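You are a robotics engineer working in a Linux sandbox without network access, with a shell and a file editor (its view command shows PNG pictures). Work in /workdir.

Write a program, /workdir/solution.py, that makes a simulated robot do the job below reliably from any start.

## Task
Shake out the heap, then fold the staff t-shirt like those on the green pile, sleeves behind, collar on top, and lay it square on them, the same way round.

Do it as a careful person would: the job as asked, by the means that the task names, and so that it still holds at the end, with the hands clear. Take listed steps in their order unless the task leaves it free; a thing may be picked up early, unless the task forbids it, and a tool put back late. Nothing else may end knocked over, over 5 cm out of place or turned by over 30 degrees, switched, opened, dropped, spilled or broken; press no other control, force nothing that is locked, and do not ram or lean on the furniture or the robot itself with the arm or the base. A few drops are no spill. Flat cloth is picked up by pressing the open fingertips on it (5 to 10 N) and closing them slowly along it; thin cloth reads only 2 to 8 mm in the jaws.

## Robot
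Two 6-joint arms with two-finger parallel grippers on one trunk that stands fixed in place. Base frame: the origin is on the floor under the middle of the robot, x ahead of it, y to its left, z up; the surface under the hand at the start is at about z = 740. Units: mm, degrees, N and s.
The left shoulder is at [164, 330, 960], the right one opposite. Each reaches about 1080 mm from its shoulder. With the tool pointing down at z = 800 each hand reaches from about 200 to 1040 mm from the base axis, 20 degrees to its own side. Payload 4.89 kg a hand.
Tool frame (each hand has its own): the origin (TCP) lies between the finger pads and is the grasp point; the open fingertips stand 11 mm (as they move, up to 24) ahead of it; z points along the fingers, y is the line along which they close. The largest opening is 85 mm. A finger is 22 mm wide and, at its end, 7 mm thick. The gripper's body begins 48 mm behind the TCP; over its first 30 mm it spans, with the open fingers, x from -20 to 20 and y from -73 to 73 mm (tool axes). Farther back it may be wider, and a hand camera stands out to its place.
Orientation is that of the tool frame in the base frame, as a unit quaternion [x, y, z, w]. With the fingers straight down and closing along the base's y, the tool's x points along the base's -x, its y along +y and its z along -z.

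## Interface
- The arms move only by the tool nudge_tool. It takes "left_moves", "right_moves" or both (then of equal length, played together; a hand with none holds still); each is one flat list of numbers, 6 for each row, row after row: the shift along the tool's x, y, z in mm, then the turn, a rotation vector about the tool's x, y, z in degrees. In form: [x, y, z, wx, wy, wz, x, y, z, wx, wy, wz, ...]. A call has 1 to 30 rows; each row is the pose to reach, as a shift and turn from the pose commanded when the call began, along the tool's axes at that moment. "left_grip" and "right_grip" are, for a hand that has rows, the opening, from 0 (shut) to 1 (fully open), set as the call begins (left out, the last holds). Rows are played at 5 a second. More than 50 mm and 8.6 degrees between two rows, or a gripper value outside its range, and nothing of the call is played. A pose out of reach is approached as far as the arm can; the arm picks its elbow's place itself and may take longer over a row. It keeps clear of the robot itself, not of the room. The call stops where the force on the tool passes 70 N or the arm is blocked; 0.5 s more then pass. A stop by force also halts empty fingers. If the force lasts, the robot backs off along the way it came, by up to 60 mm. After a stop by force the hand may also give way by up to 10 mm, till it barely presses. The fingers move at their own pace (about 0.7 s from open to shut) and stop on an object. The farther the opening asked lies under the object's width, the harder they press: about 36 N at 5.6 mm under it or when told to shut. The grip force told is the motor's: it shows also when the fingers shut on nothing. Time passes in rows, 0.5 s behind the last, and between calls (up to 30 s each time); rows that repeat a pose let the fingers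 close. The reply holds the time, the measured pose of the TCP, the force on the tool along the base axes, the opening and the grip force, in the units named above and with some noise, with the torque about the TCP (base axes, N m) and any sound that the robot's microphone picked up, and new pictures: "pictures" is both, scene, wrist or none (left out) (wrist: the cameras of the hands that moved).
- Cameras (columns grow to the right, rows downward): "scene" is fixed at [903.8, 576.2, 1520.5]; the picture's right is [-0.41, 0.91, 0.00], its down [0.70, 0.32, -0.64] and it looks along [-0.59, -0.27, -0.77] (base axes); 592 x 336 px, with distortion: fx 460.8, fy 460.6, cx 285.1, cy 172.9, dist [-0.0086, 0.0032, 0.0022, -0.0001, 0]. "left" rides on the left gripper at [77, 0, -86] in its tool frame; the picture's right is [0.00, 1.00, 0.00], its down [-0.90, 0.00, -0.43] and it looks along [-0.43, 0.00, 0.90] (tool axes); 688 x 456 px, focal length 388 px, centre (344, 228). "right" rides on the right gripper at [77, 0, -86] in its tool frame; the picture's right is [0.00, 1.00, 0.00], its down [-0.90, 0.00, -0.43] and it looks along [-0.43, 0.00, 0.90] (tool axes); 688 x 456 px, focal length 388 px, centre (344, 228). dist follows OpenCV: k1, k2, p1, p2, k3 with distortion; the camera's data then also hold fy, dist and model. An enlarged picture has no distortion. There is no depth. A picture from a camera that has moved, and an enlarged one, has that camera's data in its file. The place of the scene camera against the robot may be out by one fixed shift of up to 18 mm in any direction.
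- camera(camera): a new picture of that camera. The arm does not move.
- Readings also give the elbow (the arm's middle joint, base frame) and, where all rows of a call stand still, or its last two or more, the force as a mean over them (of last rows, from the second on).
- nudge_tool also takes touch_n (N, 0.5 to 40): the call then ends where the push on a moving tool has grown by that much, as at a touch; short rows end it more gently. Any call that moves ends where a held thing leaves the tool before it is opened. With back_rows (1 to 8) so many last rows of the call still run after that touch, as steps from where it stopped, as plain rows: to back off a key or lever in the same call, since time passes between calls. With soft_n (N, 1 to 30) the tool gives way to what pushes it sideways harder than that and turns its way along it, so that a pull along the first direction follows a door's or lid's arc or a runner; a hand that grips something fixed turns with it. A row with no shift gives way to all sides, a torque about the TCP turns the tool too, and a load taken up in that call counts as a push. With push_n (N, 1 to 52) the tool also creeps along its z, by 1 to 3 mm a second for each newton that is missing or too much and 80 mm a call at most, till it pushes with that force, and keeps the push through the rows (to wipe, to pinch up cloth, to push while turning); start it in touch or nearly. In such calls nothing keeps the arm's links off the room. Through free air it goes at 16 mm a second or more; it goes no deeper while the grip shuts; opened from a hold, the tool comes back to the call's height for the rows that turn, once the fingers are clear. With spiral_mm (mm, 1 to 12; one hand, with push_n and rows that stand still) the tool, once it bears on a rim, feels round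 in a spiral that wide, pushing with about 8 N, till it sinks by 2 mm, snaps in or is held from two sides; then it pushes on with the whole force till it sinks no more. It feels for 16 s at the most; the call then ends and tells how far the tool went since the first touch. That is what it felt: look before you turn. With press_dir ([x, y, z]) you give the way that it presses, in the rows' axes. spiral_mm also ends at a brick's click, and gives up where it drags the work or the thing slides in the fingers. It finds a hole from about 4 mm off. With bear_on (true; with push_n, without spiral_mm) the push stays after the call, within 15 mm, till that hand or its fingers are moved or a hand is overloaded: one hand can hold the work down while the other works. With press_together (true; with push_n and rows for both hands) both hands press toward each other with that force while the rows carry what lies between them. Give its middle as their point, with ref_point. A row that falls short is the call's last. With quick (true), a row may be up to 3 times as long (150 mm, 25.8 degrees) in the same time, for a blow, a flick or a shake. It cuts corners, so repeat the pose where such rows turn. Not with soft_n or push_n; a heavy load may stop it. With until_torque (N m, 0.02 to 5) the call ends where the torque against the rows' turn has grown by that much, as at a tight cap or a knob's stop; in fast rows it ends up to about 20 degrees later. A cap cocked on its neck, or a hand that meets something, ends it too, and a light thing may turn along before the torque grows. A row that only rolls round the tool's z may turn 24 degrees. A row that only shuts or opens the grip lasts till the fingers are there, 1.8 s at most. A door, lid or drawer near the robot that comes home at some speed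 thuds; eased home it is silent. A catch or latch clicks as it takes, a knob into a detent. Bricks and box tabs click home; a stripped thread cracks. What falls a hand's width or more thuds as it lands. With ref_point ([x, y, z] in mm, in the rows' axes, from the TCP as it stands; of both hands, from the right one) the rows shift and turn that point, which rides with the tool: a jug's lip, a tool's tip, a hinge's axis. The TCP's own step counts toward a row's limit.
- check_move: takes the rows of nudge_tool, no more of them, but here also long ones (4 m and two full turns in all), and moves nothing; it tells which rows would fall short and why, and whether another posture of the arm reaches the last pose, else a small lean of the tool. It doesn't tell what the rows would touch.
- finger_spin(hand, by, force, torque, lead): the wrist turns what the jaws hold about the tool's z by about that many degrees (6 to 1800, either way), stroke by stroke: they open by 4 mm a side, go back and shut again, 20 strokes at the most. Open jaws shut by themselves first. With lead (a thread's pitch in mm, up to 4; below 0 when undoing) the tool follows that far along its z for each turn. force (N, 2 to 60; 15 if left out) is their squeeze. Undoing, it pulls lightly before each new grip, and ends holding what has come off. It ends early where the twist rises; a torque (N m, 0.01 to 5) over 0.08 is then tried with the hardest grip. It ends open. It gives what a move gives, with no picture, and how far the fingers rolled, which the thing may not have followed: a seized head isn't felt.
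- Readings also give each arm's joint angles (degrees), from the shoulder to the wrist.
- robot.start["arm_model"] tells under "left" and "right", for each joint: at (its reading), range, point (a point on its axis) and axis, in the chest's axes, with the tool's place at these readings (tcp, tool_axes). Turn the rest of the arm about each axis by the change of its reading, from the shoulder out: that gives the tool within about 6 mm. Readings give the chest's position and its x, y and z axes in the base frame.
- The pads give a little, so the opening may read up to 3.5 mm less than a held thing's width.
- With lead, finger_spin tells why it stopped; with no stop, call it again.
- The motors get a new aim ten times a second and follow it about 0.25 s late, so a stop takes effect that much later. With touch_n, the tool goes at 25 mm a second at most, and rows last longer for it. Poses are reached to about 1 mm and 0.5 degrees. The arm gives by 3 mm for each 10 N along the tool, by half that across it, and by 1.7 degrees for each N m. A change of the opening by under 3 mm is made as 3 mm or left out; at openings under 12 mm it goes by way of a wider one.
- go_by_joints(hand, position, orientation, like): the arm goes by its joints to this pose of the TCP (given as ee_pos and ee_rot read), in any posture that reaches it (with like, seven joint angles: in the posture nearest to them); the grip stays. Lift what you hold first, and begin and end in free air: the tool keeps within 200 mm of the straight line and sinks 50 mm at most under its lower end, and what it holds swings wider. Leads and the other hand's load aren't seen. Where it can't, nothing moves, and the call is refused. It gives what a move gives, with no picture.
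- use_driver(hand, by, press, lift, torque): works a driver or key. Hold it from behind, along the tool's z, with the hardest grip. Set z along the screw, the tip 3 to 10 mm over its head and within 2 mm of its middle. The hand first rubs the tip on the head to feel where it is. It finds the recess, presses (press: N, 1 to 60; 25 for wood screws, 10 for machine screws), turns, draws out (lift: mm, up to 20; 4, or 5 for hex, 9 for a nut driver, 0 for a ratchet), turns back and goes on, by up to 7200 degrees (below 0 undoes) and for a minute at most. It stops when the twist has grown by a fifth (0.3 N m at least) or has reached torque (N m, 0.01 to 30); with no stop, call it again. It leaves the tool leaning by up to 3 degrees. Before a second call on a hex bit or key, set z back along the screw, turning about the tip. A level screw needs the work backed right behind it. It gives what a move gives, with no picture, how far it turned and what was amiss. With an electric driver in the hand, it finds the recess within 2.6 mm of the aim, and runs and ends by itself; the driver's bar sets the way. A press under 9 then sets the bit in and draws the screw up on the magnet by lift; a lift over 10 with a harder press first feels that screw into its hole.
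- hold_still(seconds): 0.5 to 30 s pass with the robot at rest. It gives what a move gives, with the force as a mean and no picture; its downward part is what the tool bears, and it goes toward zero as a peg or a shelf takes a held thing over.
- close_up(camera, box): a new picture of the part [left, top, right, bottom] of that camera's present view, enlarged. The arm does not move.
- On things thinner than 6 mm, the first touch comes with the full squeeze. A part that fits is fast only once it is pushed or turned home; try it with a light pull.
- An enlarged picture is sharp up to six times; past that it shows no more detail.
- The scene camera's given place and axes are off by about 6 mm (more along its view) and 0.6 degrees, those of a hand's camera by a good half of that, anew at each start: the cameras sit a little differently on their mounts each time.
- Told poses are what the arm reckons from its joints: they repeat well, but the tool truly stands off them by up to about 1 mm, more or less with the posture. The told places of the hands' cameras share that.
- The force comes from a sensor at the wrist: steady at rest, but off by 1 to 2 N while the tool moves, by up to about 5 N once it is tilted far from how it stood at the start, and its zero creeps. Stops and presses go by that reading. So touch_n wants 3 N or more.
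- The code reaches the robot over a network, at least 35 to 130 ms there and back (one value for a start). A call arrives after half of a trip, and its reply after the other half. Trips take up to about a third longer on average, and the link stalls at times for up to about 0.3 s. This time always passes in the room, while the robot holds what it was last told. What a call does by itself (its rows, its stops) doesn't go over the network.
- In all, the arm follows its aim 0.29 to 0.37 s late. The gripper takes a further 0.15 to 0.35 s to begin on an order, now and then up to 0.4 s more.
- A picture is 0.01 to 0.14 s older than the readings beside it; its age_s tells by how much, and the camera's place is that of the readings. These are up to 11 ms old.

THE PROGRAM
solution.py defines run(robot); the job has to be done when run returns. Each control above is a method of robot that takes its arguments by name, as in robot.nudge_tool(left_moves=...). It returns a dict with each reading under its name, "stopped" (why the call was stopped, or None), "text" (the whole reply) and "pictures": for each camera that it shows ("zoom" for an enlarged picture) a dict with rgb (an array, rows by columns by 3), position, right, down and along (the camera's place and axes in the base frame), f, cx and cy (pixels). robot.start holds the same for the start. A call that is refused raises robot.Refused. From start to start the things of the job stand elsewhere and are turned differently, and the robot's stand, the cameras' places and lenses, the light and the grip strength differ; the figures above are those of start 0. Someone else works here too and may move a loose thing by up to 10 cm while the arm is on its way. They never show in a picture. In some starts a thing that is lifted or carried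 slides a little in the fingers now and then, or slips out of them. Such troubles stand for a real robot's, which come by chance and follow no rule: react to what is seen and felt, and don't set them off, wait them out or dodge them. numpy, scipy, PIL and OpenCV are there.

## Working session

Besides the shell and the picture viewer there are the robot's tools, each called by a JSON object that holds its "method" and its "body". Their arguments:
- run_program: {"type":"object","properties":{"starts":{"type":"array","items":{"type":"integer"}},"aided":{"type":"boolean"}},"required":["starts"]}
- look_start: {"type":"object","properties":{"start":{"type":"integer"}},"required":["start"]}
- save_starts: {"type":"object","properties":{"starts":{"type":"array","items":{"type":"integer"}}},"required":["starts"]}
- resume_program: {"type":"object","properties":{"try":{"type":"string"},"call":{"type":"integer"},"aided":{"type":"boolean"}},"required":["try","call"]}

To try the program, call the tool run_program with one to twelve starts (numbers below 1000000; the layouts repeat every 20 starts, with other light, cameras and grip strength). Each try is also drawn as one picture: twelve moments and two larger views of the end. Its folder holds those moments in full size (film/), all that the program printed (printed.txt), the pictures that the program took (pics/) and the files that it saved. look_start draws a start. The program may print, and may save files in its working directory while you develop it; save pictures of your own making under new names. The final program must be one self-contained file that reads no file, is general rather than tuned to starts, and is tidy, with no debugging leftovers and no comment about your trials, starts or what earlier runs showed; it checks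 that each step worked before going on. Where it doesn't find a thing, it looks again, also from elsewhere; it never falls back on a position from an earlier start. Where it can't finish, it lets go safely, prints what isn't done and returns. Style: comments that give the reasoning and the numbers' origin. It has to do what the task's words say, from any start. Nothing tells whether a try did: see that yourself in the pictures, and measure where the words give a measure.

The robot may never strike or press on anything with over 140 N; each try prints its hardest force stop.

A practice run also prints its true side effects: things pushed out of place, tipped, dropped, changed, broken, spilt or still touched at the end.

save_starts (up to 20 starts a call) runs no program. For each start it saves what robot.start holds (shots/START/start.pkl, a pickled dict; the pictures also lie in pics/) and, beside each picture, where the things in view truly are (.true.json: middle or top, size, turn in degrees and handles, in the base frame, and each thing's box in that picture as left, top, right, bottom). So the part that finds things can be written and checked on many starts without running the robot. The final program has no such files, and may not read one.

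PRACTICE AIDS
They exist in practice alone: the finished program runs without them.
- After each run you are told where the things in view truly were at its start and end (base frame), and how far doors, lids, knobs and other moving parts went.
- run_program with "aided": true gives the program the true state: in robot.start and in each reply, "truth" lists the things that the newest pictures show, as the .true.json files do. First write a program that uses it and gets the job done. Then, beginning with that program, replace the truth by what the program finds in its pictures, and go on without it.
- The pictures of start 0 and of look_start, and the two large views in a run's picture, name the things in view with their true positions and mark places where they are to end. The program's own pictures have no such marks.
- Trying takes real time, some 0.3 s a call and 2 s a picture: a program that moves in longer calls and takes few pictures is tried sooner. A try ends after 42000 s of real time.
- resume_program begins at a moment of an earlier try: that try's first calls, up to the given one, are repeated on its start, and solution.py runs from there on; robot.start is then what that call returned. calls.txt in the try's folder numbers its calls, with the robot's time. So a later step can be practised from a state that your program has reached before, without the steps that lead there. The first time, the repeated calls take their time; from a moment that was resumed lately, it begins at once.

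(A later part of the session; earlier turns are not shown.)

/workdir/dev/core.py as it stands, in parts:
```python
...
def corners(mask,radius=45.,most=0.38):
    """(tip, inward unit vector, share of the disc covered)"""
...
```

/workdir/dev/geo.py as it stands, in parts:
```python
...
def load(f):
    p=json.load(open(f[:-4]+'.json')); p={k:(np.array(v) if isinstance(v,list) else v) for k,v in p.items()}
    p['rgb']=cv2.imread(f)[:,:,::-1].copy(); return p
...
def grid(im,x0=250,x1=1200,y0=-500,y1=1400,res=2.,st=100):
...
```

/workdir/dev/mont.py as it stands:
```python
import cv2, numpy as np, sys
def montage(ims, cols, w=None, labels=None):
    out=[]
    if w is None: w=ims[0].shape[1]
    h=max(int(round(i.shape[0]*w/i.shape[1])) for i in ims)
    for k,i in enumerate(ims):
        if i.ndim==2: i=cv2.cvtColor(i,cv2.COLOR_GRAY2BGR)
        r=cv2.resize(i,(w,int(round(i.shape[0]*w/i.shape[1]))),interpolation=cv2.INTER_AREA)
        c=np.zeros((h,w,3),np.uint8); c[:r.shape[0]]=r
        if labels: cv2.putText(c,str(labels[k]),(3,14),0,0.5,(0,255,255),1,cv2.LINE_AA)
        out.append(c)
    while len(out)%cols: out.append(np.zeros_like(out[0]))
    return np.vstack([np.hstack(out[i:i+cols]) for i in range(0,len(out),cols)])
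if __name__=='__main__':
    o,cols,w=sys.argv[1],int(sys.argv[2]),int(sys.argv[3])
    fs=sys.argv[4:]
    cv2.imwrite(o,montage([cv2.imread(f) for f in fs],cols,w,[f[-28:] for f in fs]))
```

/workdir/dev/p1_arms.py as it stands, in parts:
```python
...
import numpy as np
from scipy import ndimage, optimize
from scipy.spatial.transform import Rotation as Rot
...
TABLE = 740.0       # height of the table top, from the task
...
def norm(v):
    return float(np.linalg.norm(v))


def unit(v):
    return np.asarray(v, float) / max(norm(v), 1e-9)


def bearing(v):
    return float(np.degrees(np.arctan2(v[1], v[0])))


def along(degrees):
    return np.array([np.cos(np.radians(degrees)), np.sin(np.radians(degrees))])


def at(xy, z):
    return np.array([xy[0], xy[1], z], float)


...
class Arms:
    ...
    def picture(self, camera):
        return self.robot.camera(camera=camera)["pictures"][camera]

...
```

View /tmp/a.png

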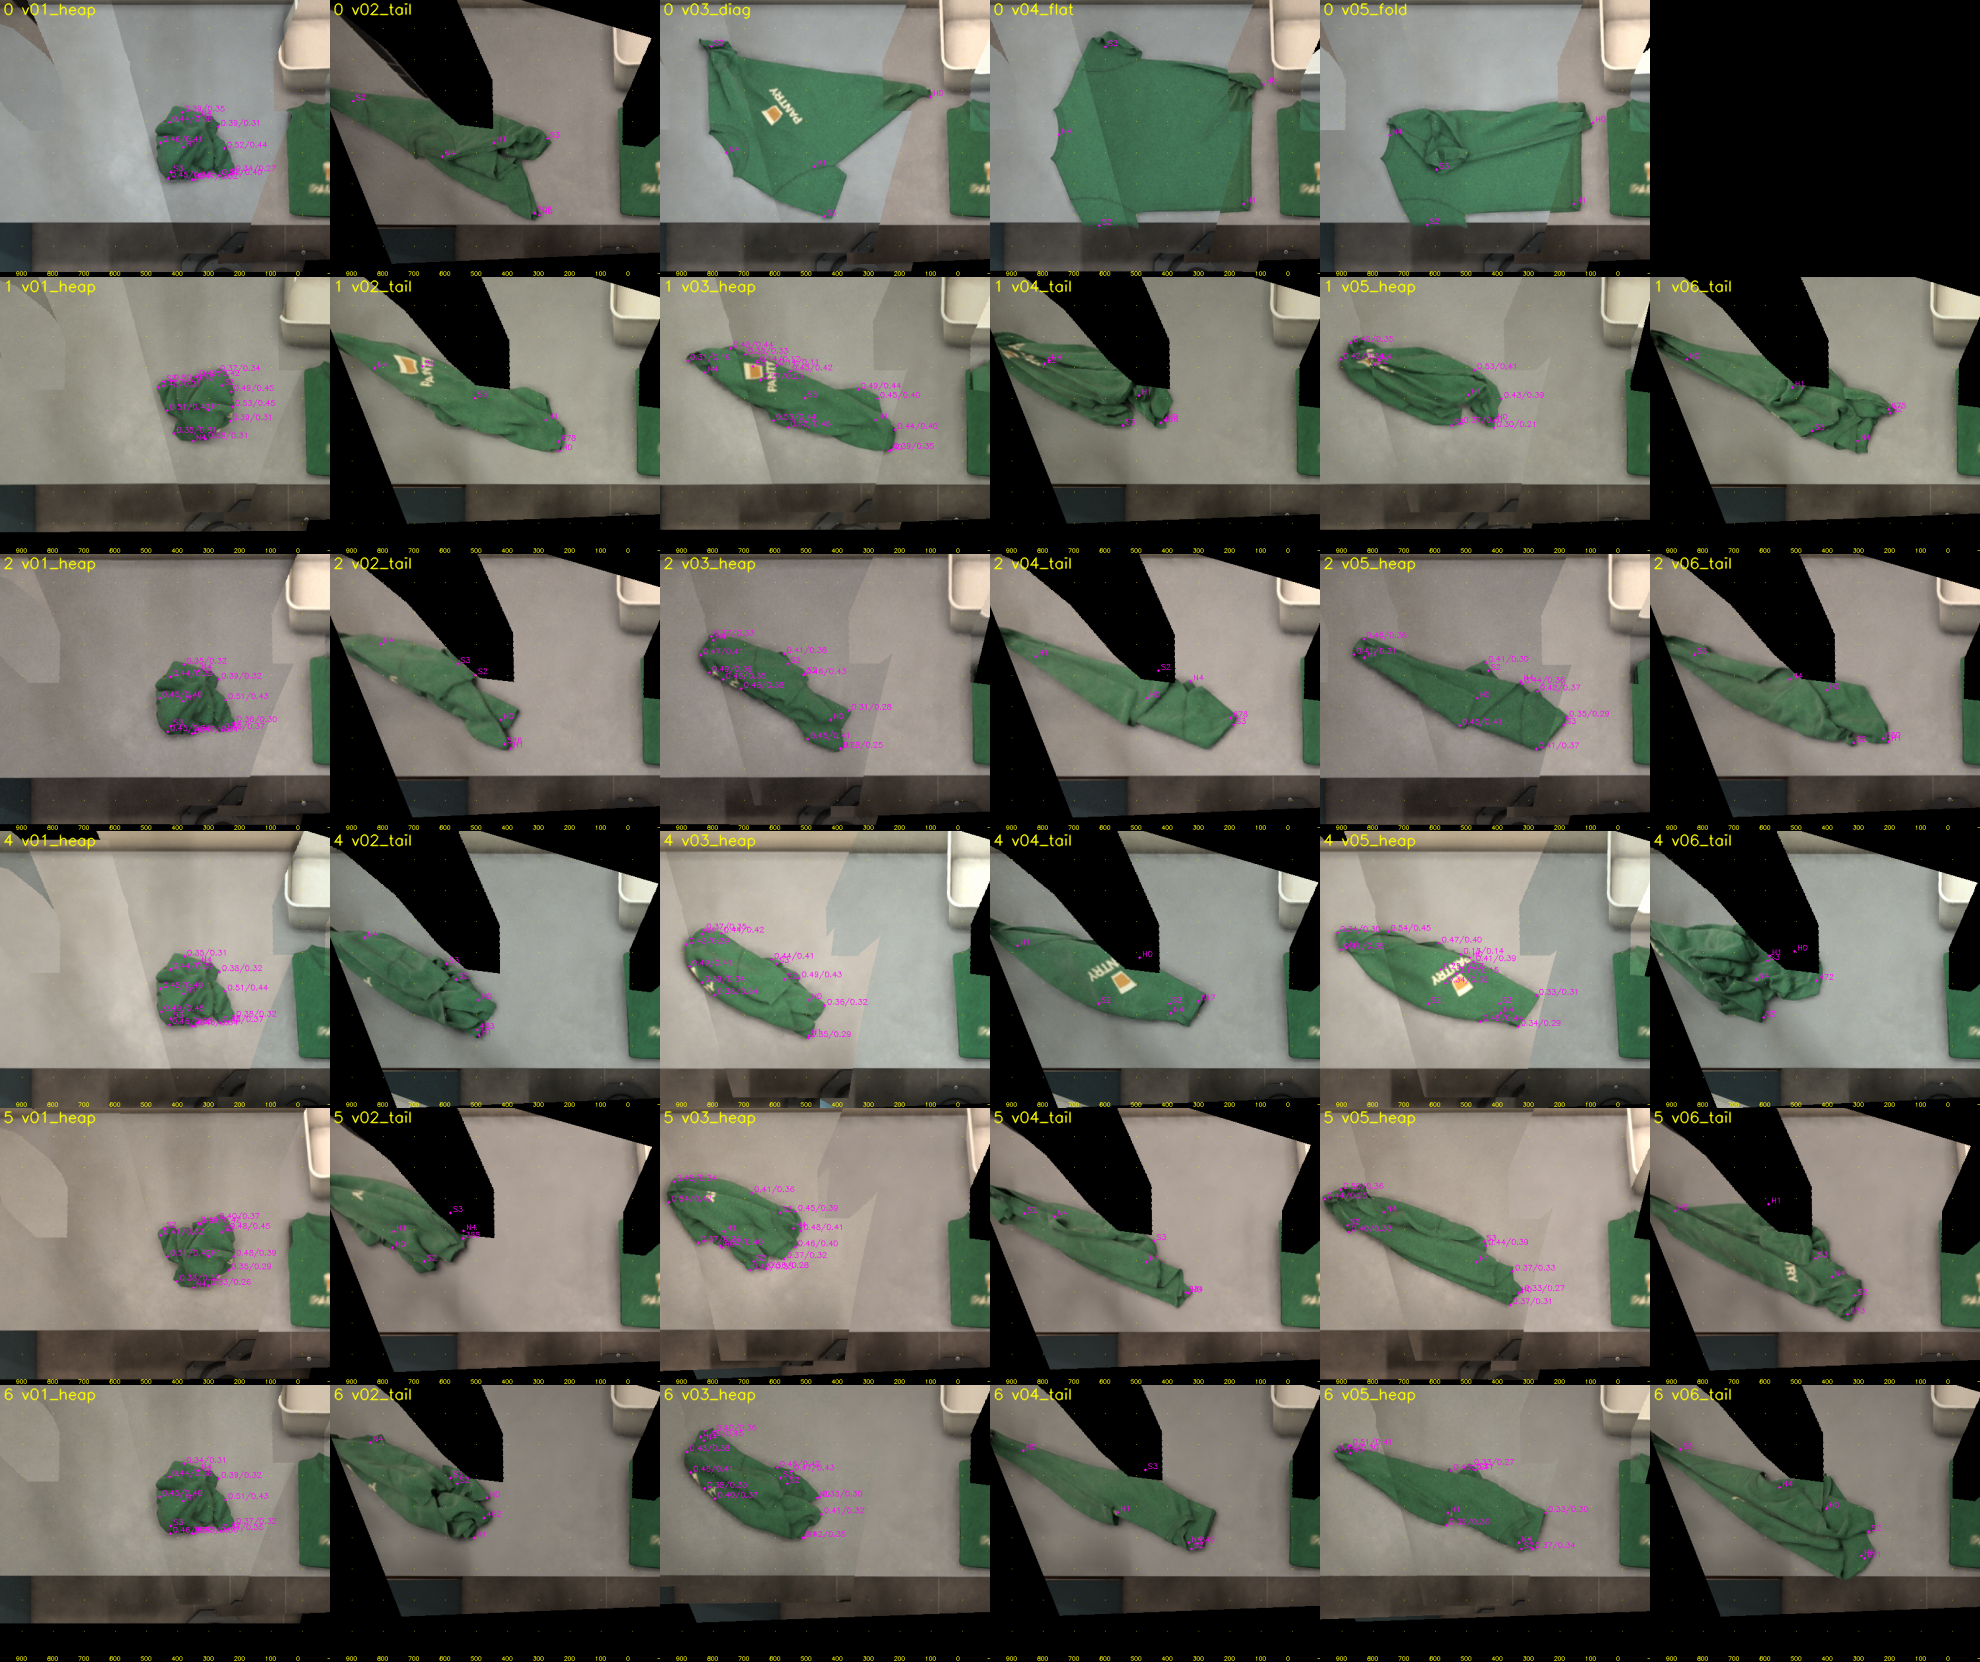

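View /tmp/b.png

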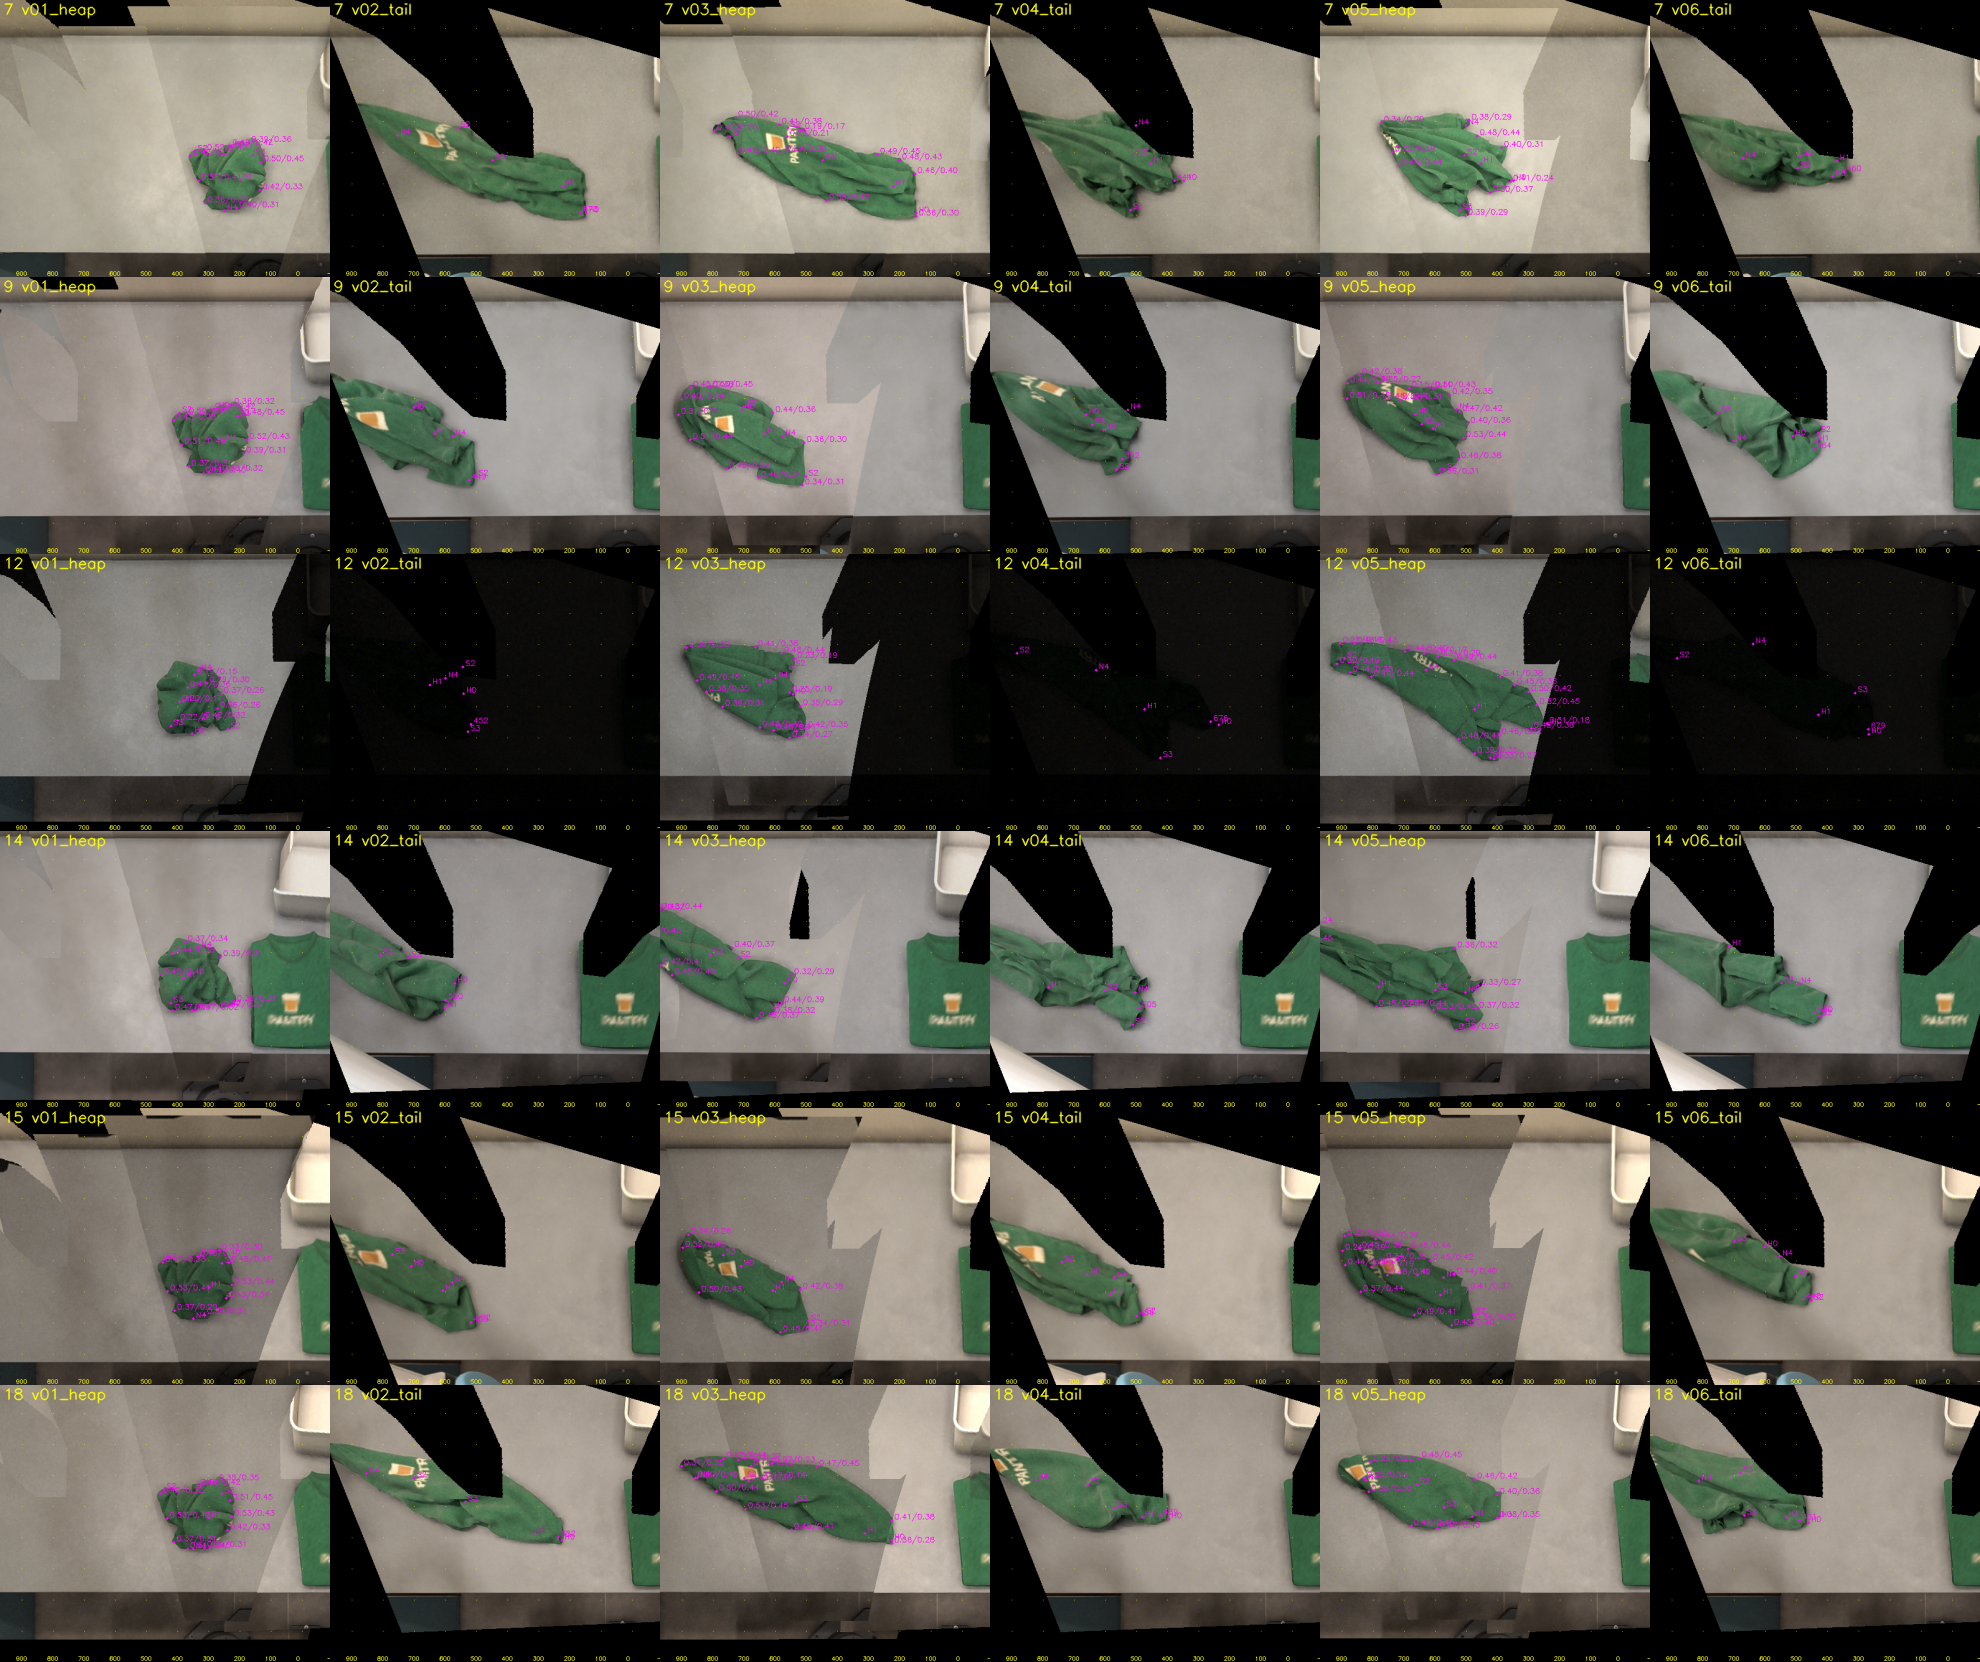

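```bash
cd /workdir; cat > /tmp/l.py <<'E'
import pickle,json,glob,numpy as np
for s in range(20):
    T={}
    for f in glob.glob(f'shots/{s}/pics/*.true.json'):
        d=json.load(open(f)); d=d if isinstance(d,list) else d.get('things',d)
        for t in d: T[t['name']]=t
    if s==0:
        for t in T.values(): print(t)
    print(s,[(n[:14],np.round(t.get('centre',t.get('top',[0]))).astype(int).tolist(),t.get('yaw',t.get('turn'))) for n,t in sorted(T.items())])
for s in range(60):
    st=pickle.load(open(f'shots/{s}/start.pkl','rb'))
    print(s,[ (c[0],np.round(np.percentile(p['rgb'].reshape(-1,3),75,axis=0)).astype(int).tolist()) for c,p in st['pictures'].items() if c!='scene'],end=' | ' if s%2==0 else '\n')
E
python /tmp/l.py; which gcc cc g++; python -c "import numba" 
```

```text
{'name': 'green staff t-shirt', 'centre': [607.0, 362.0, 784.0], 'corners': [[716.0, 291.0, 750.0], [670.0, 438.0, 801.0], [516.0, 433.0, 743.0], [541.0, 217.0, 747.0]], 'top_z': 884.0, 'own_corners': [[513.0, 354.0, 744.0], [618.0, 381.0, 742.0], [527.0, 237.0, 752.0], [538.0, 422.0, 741.0]], 'lies_open': 0.12, 'neck': [716.0, 331.0, 745.0], 'box': [0, 225, 203, 425]}
{'name': 'folded green t-shirt', 'centre': [591.0, -102.0, 749.0], 'size': [286.0, 372.0, 20.0], 'yaw': -91.0, 'tilt': 0, 'foot_top_z': [736.0, 762.0]}
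0 [('folded green t', [591, -102, 749], -91.0), ('green staff t-', [607, 362, 784], None)]
1 [('folded green t', [640, -155, 749], -92.0), ('green staff t-', [674, 317, 784], None)]
2 [('folded green t', [596, -171, 749], -91.0), ('green staff t-', [607, 362, 784], None)]
3 [('folded green t', [591, -102, 749], -91.0), ('green staff t-', [607, 362, 784], None)]
4 [('folded green t', [547, -120, 749], -89.0), ('green staff t-', [557, 362, 784], None)]
5 [('folded green t', [578, -101, 749], -92.0), ('green staff t-', [624, 317, 784], None)]
6 [('folded green t', [685, -125, 769], -90.0), ('green staff t-', [707, 362, 784], None)]
7 [('folded green t', [497, -230, 749], -91.0), ('green staff t-', [524, 217, 784], None)]
8 [('folded green t', [598, -151, 749], -93.0), ('green staff t-', [624, 267, 784], None)]
9 [('folded green t', [530, -149, 749], -92.0), ('green staff t-', [574, 267, 784], None)]
10 [('folded green t', [587, -103, 749], -88.0), ('green staff t-', [624, 317, 784], None)]
11 [('folded green t', [535, -137, 749], -88.0), ('green staff t-', [557, 312, 784], None)]
12 [('folded green t', [591, -114, 749], -91.0), ('green staff t-', [607, 362, 784], None)]
13 [('folded green t', [682, -96, 749], -91.0), ('green staff t-', [707, 362, 784], None)]
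14 [('folded green t', [584, 27, 749], -92.0), ('green staff t-', [607, 362, 784], None)]
15 [('folded green t', [485, -136, 749], -90.0), ('green staff t-', [524, 317, 784], None), ('laundry tub', [820, -120, 790], -91.0)]
16 [('folded green t', [597, -119, 749], -93.0), ('green staff t-', [607, 362, 784], None)]
17 [('folded green t', [584, -108, 749], -89.0), ('green staff t-', [607, 362, 784], None)]
18 [('folded green t', [637, -127, 749], -88.0), ('green staff t-', [674, 317, 784], None)]
19 [('folded green t', [533, -178, 749], -92.0), ('green staff t-', [557, 312, 784], None)]
0 [('r', [138, 130, 122]), ('l', [165, 170, 169])] | 1 [('r', [141, 139, 126]), ('l', [157, 156, 143])]
2 [('r', [168, 159, 151]), ('l', [150, 143, 137])] | 3 [('r', [138, 130, 116]), ('l', [113, 111, 99])]
4 [('r', [148, 151, 145]), ('l', [180, 173, 162])] | 5 [('r', [169, 157, 147]), ('l', [161, 150, 138])]
6 [('r', [122, 117, 106]), ('l', [154, 149, 138])] | 7 [('r', [170, 161, 145]), ('l', [181, 174, 159])]
8 [('r', [143, 127, 115]), ('l', [169, 160, 148])] | 9 [('r', [163, 160, 157]), ('l', [164, 154, 148])]
10 [('r', [177, 173, 166]), ('l', [164, 163, 162])] | 11 [('r', [129, 128, 119]), ('l', [168, 159, 145])]
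12 [('r', [12, 11, 10]), ('l', [133, 131, 128])] | 13 [('r', [163, 156, 141]), ('l', [155, 153, 149])]
14 [('r', [147, 145, 139]), ('l', [170, 163, 158])] | 15 [('r', [173, 162, 148]), ('l', [122, 115, 107])]
16 [('r', [148, 147, 135]), ('l', [164, 148, 128])] | 17 [('r', [195, 191, 174]), ('l', [163, 163, 148])]
18 [('r', [175, 164, 153]), ('l', [153, 144, 134])] | 19 [('r', [165, 152, 139]), ('l', [132, 127, 121])]
20 [('r', [152, 143, 131]), ('l', [146, 138, 127])] | 21 [('r', [154, 153, 144]), ('l', [145, 146, 139])]
22 [('r', [165, 158, 148]), ('l', [153, 147, 139])] | 23 [('r', [168, 166, 162]), ('l', [176, 177, 177])]
24 [('r', [146, 138, 129]), ('l', [165, 160, 152])] | 25 [('r', [167, 157, 145]), ('l', [178, 179, 178])]
26 [('r', [170, 165, 155]), ('l', [178, 170, 162])] | 27 [('r', [143, 142, 136]), ('l', [149, 146, 140])]
28 [('r', [151, 146, 134]), ('l', [164, 161, 150])] | 29 [('r', [181, 174, 168]), ('l', [169, 167, 162])]
30 [('r', [169, 173, 167]), ('l', [147, 140, 128])] | 31 [('r', [166, 159, 152]), ('l', [171, 166, 162])]
32 [('r', [148, 143, 133]), ('l', [159, 151, 142])] | 33 [('r', [158, 154, 136]), ('l', [202, 186, 166])]
34 [('r', [164, 158, 144]), ('l', [202, 198, 183])] | 35 [('r', [140, 139, 133]), ('l', [180, 181, 178])]
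36 [('r', [181, 170, 163]), ('l', [173, 161, 151])] | 37 [('r', [193, 196, 192]), ('l', [182, 178, 174])]
38 [('r', [161, 148, 134]), ('l', [154, 151, 143])] | 39 [('r', [149, 144, 135]), ('l', [142, 137, 129])]
40 [('r', [149, 144, 137]), ('l', [141, 141, 138])] | 41 [('r', [123, 140, 149]), ('l', [134, 134, 130])]
42 [('r', [175, 168, 159]), ('l', [187, 188, 183])] | 43 [('r', [128, 125, 123]), ('l', [149, 147, 147])]
44 [('r', [134, 129, 116]), ('l', [141, 140, 124])] | 45 [('r', [200, 188, 168]), ('l', [145, 136, 122])]
46 [('r', [132, 138, 140]), ('l', [174, 164, 161])] | 47 [('r', [135, 129, 117]), ('l', [141, 130, 116])]
48 [('r', [157, 149, 141]), ('l', [194, 179, 163])] | 49 [('r', [146, 134, 125]), ('l', [139, 133, 127])]
50 [('r', [119, 121, 117]), ('l', [93, 94, 92])] | 51 [('r', [177, 168, 153]), ('l', [160, 151, 136])]
52 [('r', [179, 177, 167]), ('l', [141, 143, 137])] | 53 [('r', [142, 134, 130]), ('l', [126, 129, 130])]
54 [('r', [147, 141, 125]), ('l', [168, 161, 150])] | 55 [('r', [176, 172, 160]), ('l', [209, 206, 195])]
56 [('r', [162, 157, 147]), ('l', [143, 132, 121])] | 57 [('r', [154, 143, 130]), ('l', [165, 160, 150])]
58 [('r', [166, 167, 160]), ('l', [165, 162, 150])] | 59 [('r', [157, 153, 141]), ('l', [139, 142, 141])]which: no gcc in (/usr/local/sbin:/usr/local/bin:/usr/sbin:/usr/bin:/sbin:/bin)
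which: no cc in (/usr/local/sbin:/usr/local/bin:/usr/sbin:/usr/bin:/sbin:/bin)
which: no g++ in (/usr/local/sbin:/usr/local/bin:/usr/sbin:/usr/bin:/sbin:/bin)
Traceback (most recent call last):
  File "<string>", line 1, in <module>
    import numba
ModuleNotFoundError: No module named 'numba'
```

```bash
cd /workdir; cat > dev/p2_see.py <<'E'


# ------------------------------------------------------------------------------ seeing from above
CELL = 2.0
ORIGIN = np.array([100.0, -650.0])
GRID = (580, 1050)  # rows along x and columns along y: the table and the floor round it
# One open finger in a hand camera's picture, with a margin; the other is its mirror image.
FINGER = np.array([(168, 272), (220, 272), (228, 345), (185, 456), (0, 456), (0, 408), (50, 394), (95, 358), (135, 303)])


def to_mm(cells):
    return np.asarray(cells, float) * CELL + ORIGIN


def to_cell(xy):
    return (np.asarray(xy, float) - ORIGIN) / CELL


def points(mask):
    return to_mm(np.argwhere(mask))


def sample(grid, xy):
    return ndimage.map_coordinates(grid.astype(np.float32), np.atleast_2d(to_cell(xy)).T, order=1)


def disc(radius):
    return cv2.getStructuringElement(cv2.MORPH_ELLIPSE, (2 * int(radius / CELL) + 1,) * 2)


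def blobs(mask, least):
    """The connected parts of a mask that have at least this area, largest first."""
    labels, _ = ndimage.label(mask)
    area = np.bincount(labels.ravel())[1:] * CELL ** 2
    return [labels == k + 1 for k in np.argsort(-area) if area[k] >= least]


def greenness(rgb):
    """About 0.15 on the shirts and 0 on the table, in light or shade."""
    return (rgb[..., 1] - np.maximum(rgb[..., 0], rgb[..., 2])) / (rgb.sum(-1) + 0.06)


def is_cup(rgb):
    """The orange cup of the print: red far above blue, unlike the cream tub or the brown floor."""
    return (rgb[..., 0] - rgb[..., 2] > 0.2 * rgb.sum(-1)) & (rgb[..., 0] > 0.6)


class View:
    """A hand camera's picture, with its colours scaled so that the table is (1, 1, 1)."""

    def __init__(self, picture, turn=(0.0, 0.0, 0.0)):
        rgb = picture["rgb"].astype(np.float32)
        level = np.percentile(rgb, 75)
        self.dim = level < 45
        rgb = cv2.GaussianBlur(rgb, (0, 0), 2.0 if self.dim else 0.6) / max(level, 1.0)   # dim pictures are grainy
        self.clear = np.zeros(rgb.shape[:2], np.uint8)
        self.clear[3:-3, 3:-3] = 1
        cv2.fillPoly(self.clear, [FINGER, FINGER * [-1, 1] + [rgb.shape[1], 0]], 0)
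        plain = rgb[(self.clear > 0) & (greenness(rgb) < 0.04)]
        light = plain.sum(1)
        self.rgb = rgb / np.maximum(np.median(plain[light >= np.median(light)], axis=0), 0.02)
        self.position = np.array(picture["position"], float)
        self.lens = np.array([[picture["f"], 0, picture["cx"]], [0, picture["f"], picture["cy"]], [0, 0, 1]])
        self.axes = Rot.from_rotvec(turn, degrees=True).as_matrix() @ [picture[k] for k in ("right", "down", "along")]

    def flatten(self, z):
        """The picture laid on the level z, and how steeply each cell is seen (0 where it is not)."""
        cells = np.column_stack([[0, CELL, 0], [CELL, 0, 0], at(ORIGIN, z) - self.position])
        rgb, seen = (cv2.warpPerspective(image, self.lens @ self.axes @ cells, GRID[::-1],
                                         flags=cv2.WARP_INVERSE_MAP | cv2.INTER_LINEAR) for image in (self.rgb, self.clear))
        x, y = (ORIGIN[k] + CELL * np.arange(GRID[k]) - self.position[k] for k in (0, 1))
        steep = 1 / (1 + (x[:, None] ** 2 + y[None] ** 2) / (self.position[2] - z) ** 2)
        return rgb, seen * steep * (0.3 if self.dim else 1.0)

    def shade(self, corners, z):
        """The cells of the level z that lie behind a solid with these corners."""
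        rays = corners - self.position
        ends = self.position[:2] + rays[:, :2] * (z - self.position[2]) / rays[:, 2:]
        hidden = np.zeros(GRID, np.uint8)
        cv2.fillConvexPoly(hidden, cv2.convexHull(np.round(to_cell(ends)[:, ::-1]).astype(np.int32)), 1)
        return hidden > 0


class Map:
    """Several views on one level, each cell from the steepest. hidden: corners of a solid to leave out."""

    def __init__(self, views, z, hidden=None):
        self.rgb, best = np.zeros(GRID + (3,), np.float32), np.zeros(GRID)
        for view in views:
            rgb, steep = view.flatten(z)
            if hidden is not None:
                steep[view.shade(hidden, z)] = 0
            self.rgb[steep > best] = rgb[steep > best]
            best = np.maximum(best, steep)
        self.seen = best > 0
        self.green = ndimage.binary_opening(greenness(self.rgb) > 0.06, iterations=2)
        self.orange = is_cup(self.rgb) & (cv2.dilate(self.green.astype(np.uint8), disc(30)) > 0)
        # Closing by 10 mm takes in the print's letters where a fold runs through them.
        closed = cv2.morphologyEx((self.green | self.orange).astype(np.uint8), cv2.MORPH_CLOSE, disc(10))
        self.cloth = ndimage.binary_fill_holes(closed)

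    def cup(self, within):
        """The middle of the print's cup, if most of it shows (it has 1900 square mm)."""
        found = blobs(self.orange & within, 1300)
        return points(found[0]).mean(0) if found else None

    def rim(self, mask, near_edge=0.0):
        """Points every 8 mm along the true outline of a mask, and their outward normals."""
        lines = cv2.findContours(mask.astype(np.uint8), cv2.RETR_EXTERNAL, cv2.CHAIN_APPROX_NONE)[0]
        line = np.vstack([ndimage.gaussian_filter1d(to_mm(part[:, 0, ::-1]), 1.5, axis=0, mode="wrap")[::4] for part in lines])
        soft = cv2.GaussianBlur(mask.astype(np.float32), (0, 0), 3.5)
        normals = -np.column_stack([sample(slope, line) for slope in np.gradient(soft)])
        normals /= np.linalg.norm(normals, axis=1, keepdims=True) + 1e-9
        true = (sample(self.seen, line + 8 * normals) > 0.9) & (line[:, 0] > near_edge + 4)
        return (line + CELL / 2 * normals)[true], normals[true]


def near_edge(views):
    """x of the table's near edge: the commonest step from the dark floor to the light top."""
    found = []
    for view in views:
        rgb, steep = view.flatten(TABLE)
        light = np.log(cv2.blur(rgb.sum(2), (9, 1)) + 0.06)
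        step = (light[4:] - light[:-4]) * (steep[4:] > 0) * (steep[:-4] > 0) * (greenness(rgb)[:-4] < 0.04)
        step = ndimage.uniform_filter1d(step[:275, ::5], 3, axis=0)    # as far as x = 650
        found += list(ORIGIN[0] + CELL * (step.argmax(0)[step.max(0) > 0.25] + 2))
    found = np.array(found)
    if len(found) < 20:
        return None
    commonest = found[np.argmax((np.abs(found[:, None] - found) < 8).sum(1))]
    return float(found[np.abs(found - commonest) < 12].mean())


# ------------------------------------------------------------------------------ patterns
class Pose:
    """Where a pattern lies: u runs across it and v from the neck to the hem, along the bearing."""

    def __init__(self, neck, way):
        self.neck, self.way = np.array(neck, float), float(way)
        self.axes = np.array([along(way - 90), along(way)])

    def world(self, uv):
        return self.neck + np.asarray(uv, float) @ self.axes

    def own(self, xy):
        return (np.asarray(xy, float) - self.neck) @ self.axes.T


class Pattern:
    """A symmetric outline with the print's cup on its middle line, to be fitted to a partly hidden rim."""

    def __init__(self, half, cup):
        half = np.array(half, float)
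        self.corners = np.vstack([half, half[-2:0:-1] * [-1, 1]])
        self.cup = np.array([0.0, cup])
        line, normals = [], []
        for a, b in zip(self.corners, np.roll(self.corners, -1, axis=0)):
            count = max(round(norm(b - a) / 4), 1)
            line += [a + (b - a) * (k + 0.5) / count for k in range(count)]
            normals += [unit(b - a)[::-1] * [1, -1]] * count
        self.line, self.normals = np.array(line), np.array(normals)
        self.tree = spatial.cKDTree(self.line)

    def compare(self, pose, rim, normals, spread):
        """For each rim point: how far it lies outside, how well it matches (0 to 1), the nearest normal."""
        own = pose.own(rim)
        distance, k = self.tree.query(own)
        outside = ((own - self.line[k]) * self.normals[k]).sum(1)
        normal = self.normals[k] @ pose.axes
        match = np.exp(-0.5 * (distance / spread) ** 2) * ((normal * normals).sum(1) > 0.85)
        return np.where(distance > 6, np.sign(outside) * distance, outside), match, normal

    def refine(self, pose, rim, normals, cup):
        for spread in (24, 18, 14, 10, 8, 6, 6):
            outside, weight, normal = self.compare(pose, rim, normals, spread)
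            places, pivot = rim, rim.mean(0)
            if cup is not None and norm(cup - pose.world(self.cup)) < 60:   # the cup counts as 160 mm of rim each way
                places, normal = np.vstack([rim, cup, cup]), np.vstack([normal, np.eye(2)])
                outside, weight = np.append(outside, cup - pose.world(self.cup)), np.append(weight, [20, 20])
            arm = (places - pivot) / 300
            rows = np.column_stack([normal, arm[:, 0] * normal[:, 1] - arm[:, 1] * normal[:, 0]])
            step = np.linalg.solve(rows.T @ (rows * weight[:, None]) + 0.3 * np.eye(3), rows.T @ (weight * outside))
            turn, lever = np.degrees(step[2] / 300), pose.neck - pivot
            pose = Pose(pivot + step[:2] + norm(lever) * along(bearing(lever) + turn), pose.way + turn)
        return pose

    def fit(self, rim, normals, cup, spill=1.0):
        """The pose that matches the longest stretch of rim, less spill times the rim left outside."""
        guesses = []
        for way in range(0, 360, 4):    # each pair of points with like normals votes for a place of the neck
            axes = Pose((0, 0), way).axes
            i, j = np.nonzero(normals @ (self.normals[::2] @ axes).T > 0.975)
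            cells = np.round((rim[i] - self.line[::2][j] @ axes + 1500) / 12).astype(int).clip(0, 299)
            votes = np.bincount(cells[:, 0] * 300 + cells[:, 1], minlength=90000).reshape(300, 300)
            votes = cv2.blur(votes.astype(np.float32), (2, 2))
            for _ in range(3):
                i, j = np.unravel_index(votes.argmax(), votes.shape)
                guesses.append(Pose((np.array([i, j]) - 0.5) * 12 - 1500, way))
                votes[max(i - 4, 0):i + 5, max(j - 4, 0):j + 5] = 0
            if cup is not None:
                guesses.append(Pose(cup - self.cup @ axes, way))

        def worth(pose, spread):
            outside, match, _ = self.compare(pose, rim, normals, spread)
            bonus = 0 if cup is None else 40 * np.exp(-0.5 * (norm(cup - pose.world(self.cup)) / 25) ** 2)
            return match.sum() + bonus - spill * np.clip((outside - 15) / 30, 0, 1).sum()

        guesses.sort(key=lambda pose: -worth(pose, 14))
        pose = max((self.refine(guess, rim, normals, cup) for guess in guesses[:25]), key=lambda pose: worth(pose, 6))
        return pose, rim[self.compare(pose, rim, normals, 8)[1] > 0.4]


# Half outlines in mm, from the middle of the collar round to the middle of the far end, and the v
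# of the cup; measured in top views of the spread shirt and of the pile.
LENGTH, HALF_WIDTH = 665.0, 245.0
FOLDED_LENGTH, FOLDED_HALF = 372.0, 143.0
SHIRT = Pattern([(0, 20), (45, 16), (80, 0), (212, 58), (365, 195), (275, 312), (248, 268), (HALF_WIDTH, LENGTH), (0, LENGTH)], 225)
FOLDED = Pattern([(0, 20), (45, 16), (80, 0), (FOLDED_HALF, 30), (FOLDED_HALF, FOLDED_LENGTH), (0, FOLDED_LENGTH)], 222)
E
sed -i 's/from scipy import ndimage, optimize/from scipy import ndimage, optimize, spatial/' dev/p1_arms.py
cat > dev/draw.py <<'E'
import numpy as np, cv2
def show(S,m,marks=(),lines=(),dots=(),box=(200,1200,-450,1150),zoom=1):
    im=np.clip(m.rgb*165*m.seen[...,None],0,255).astype(np.uint8)[:,:,::-1].copy()
    a=S.to_cell([box[0],box[2]]).astype(int); b=S.to_cell([box[1],box[3]]).astype(int)
    im=im[max(a[0],0):b[0],max(a[1],0):b[1]][::-1,::-1].copy()
    im=cv2.resize(im,None,fx=zoom,fy=zoom,interpolation=cv2.INTER_LINEAR)
    def pf(p):
        c=S.to_cell(np.asarray(p,float)[...,:2]); return np.stack([(b[1]-1-c[...,1]+.5)*zoom-.5,(b[0]-1-c[...,0]+.5)*zoom-.5],-1)
    px=lambda p:tuple(int(round(v)) for v in pf(p))
    for l,col in lines: cv2.polylines(im,[np.round(pf(l)*8).astype(np.int32)],True,col,1,cv2.LINE_AA,3)
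    for x in range(-(-int(box[0])//100)*100,int(box[1]),100): cv2.putText(im,str(x),(2,px((x,0))[1]+4),0,.3,(0,255,255))
    for y in range(-(-int(box[2])//100)*100,int(box[3]),100): cv2.putText(im,str(y),(px((0,y))[0]-10,im.shape[0]-3),0,.3,(0,255,255))
    for p in dots: cv2.circle(im,px(p),1,(0,255,255),-1)
    for p,t in marks: cv2.circle(im,px(p),2,(255,0,255),-1); cv2.putText(im,str(t),(px(p)[0]+4,px(p)[1]-2),0,.4,(255,0,255))
    return im
E
cat dev/p1_arms.py dev/p2_see.py > /tmp/S.py
cat > /tmp/t1.py <<'E'
import sys,pickle,time; sys.path[:0]=['/tmp','/workdir/dev']
import S, numpy as np, cv2
from draw import show
from mont import montage
def groups(run):
    L=pickle.load(open(f'/workdir/runs/{run}/log.pkl','rb')); G=[]
    for tag,c,p,t,n in L:
        if c=='scene': continue
        if G and G[-1][0]==tag and n-G[-1][3]<=3: G[-1][1].append(p); G[-1][3]=n
        else: G.append([tag,[p],t,n])
    return G
ims=[]
for run,tags in (('013_start0',['look']),('006_start0',['diag','flat','fold']),('012_start0',['look']),('009_start0',['look'])):
  for tag,pics,t,n in groups(run):
    if tag not in tags: continue
    t0=time.time(); V=[S.View(p) for p in pics]; x0=S.near_edge(V)
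    mp=S.Map(V,779); b=mp.cloth&(S.to_mm(np.indices(S.GRID).transpose(1,2,0))[...,1]<52)
    rim,nr=mp.rim(b); cup=mp.cup(b); pose,matched=S.FOLDED.fit(rim,nr,cup,0)
    print(run,tag,'x0',x0,'pile',pose.world((0,186)).round(1),round(pose.way,1),len(matched)*8,'cup',None if cup is None else pose.own(cup).round(1),(mp.orange&b).sum()*4)
    c=pose.world(S.FOLDED.corners*[1.05,1.04]-[0,7]); hid=np.array([S.at(p,z) for p in c for z in (740,779)])
    m=S.Map(V,745,hid); B=S.blobs(m.cloth,5000)
    if not B: continue
    b=np.any(B,0); rim,nr=m.rim(b,370); cup=m.cup(b); t1=time.time(); ps,matched=S.SHIRT.fit(rim,nr,cup)
    print('    shirt',ps.neck.round(),round(ps.way,1),len(matched)*8,len(rim)*8,'cup',None if cup is None else ps.own(cup).round(1),(m.orange&b).sum()*4,'area',b.sum()*4,round(t1-t0,2),round(time.time()-t1,2))
    ims.append(show(S,m,lines=[(ps.world(S.SHIRT.corners),(0,0,255))],dots=matched,box=(250,1100,-50,950),zoom=1.6))
cv2.imwrite('/tmp/m.png',montage(ims[:6],3,660))
E
python /tmp/t1.py
```

```text
013_start0 look x0 367.7956204379562 pile [575.4 -91.8] 178.7 768 cup None 836
    shirt [306. 436.] 351.2 912 1640 cup None 932 area 280780 0.44 0.12
013_start0 look x0 369.7073170731707 pile [574.2 -94.1] 179.7 864 cup None 836
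    shirt [591.  18.] 82.7 584 1512 cup None 960 area 174008 0.4 0.13
013_start0 look x0 370.06976744186045 pile [544.8 -89.8] -0.6 1008 cup None 1072
006_start0 diag x0 370.4848484848485 pile [574.6 -92.3] 179.6 824 cup None 868
    shirt [591. 778.] 307.1 712 1976 cup None 936 area 217556 0.5 0.15
006_start0 flat x0 370.6643356643357 pile [575.2 -92.1] 179.7 840 cup None 868
    shirt [647. 795.] 270.8 976 1960 cup None 0 area 306728 0.47 0.14
006_start0 fold x0 370.2937062937063 pile [575.  -92.2] 179.8 848 cup None 876
    shirt [671. 789.] 268.3 696 1696 cup None 0 area 209872 0.46 0.14
012_start0 look x0 370.3045685279188 pile [575.2 -93.3] 179.0 824 cup None 864
    shirt [nan nan] 0.0 0 0 cup None 0 area 19848 0.39 0.05
009_start0 look x0 369.7471264367816 pile [575.  -91.5] 178.4 760 cup None 676
    shirt [649. 796.] 270.8 904 1680 cup None 0 area 276988 0.4 0.13
009_start0 look x0 370.63380281690144 pile [543.3 -89.8] 359.8 888 cup None 0/tmp/S.py:394: RuntimeWarning: Mean of empty slice.
  places, pivot = rim, rim.mean(0)
numpy/_core/_methods.py:136: RuntimeWarning: invalid value encountered in divide
  ret = um.true_divide(
/workdir/dev/draw.py:10: RuntimeWarning: invalid value encountered in cast
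  for l,col in lines: cv2.polylines(im,[np.round(pf(l)*8).astype(np.int32)],True,col,1,cv2.LINE_AA,3)
```

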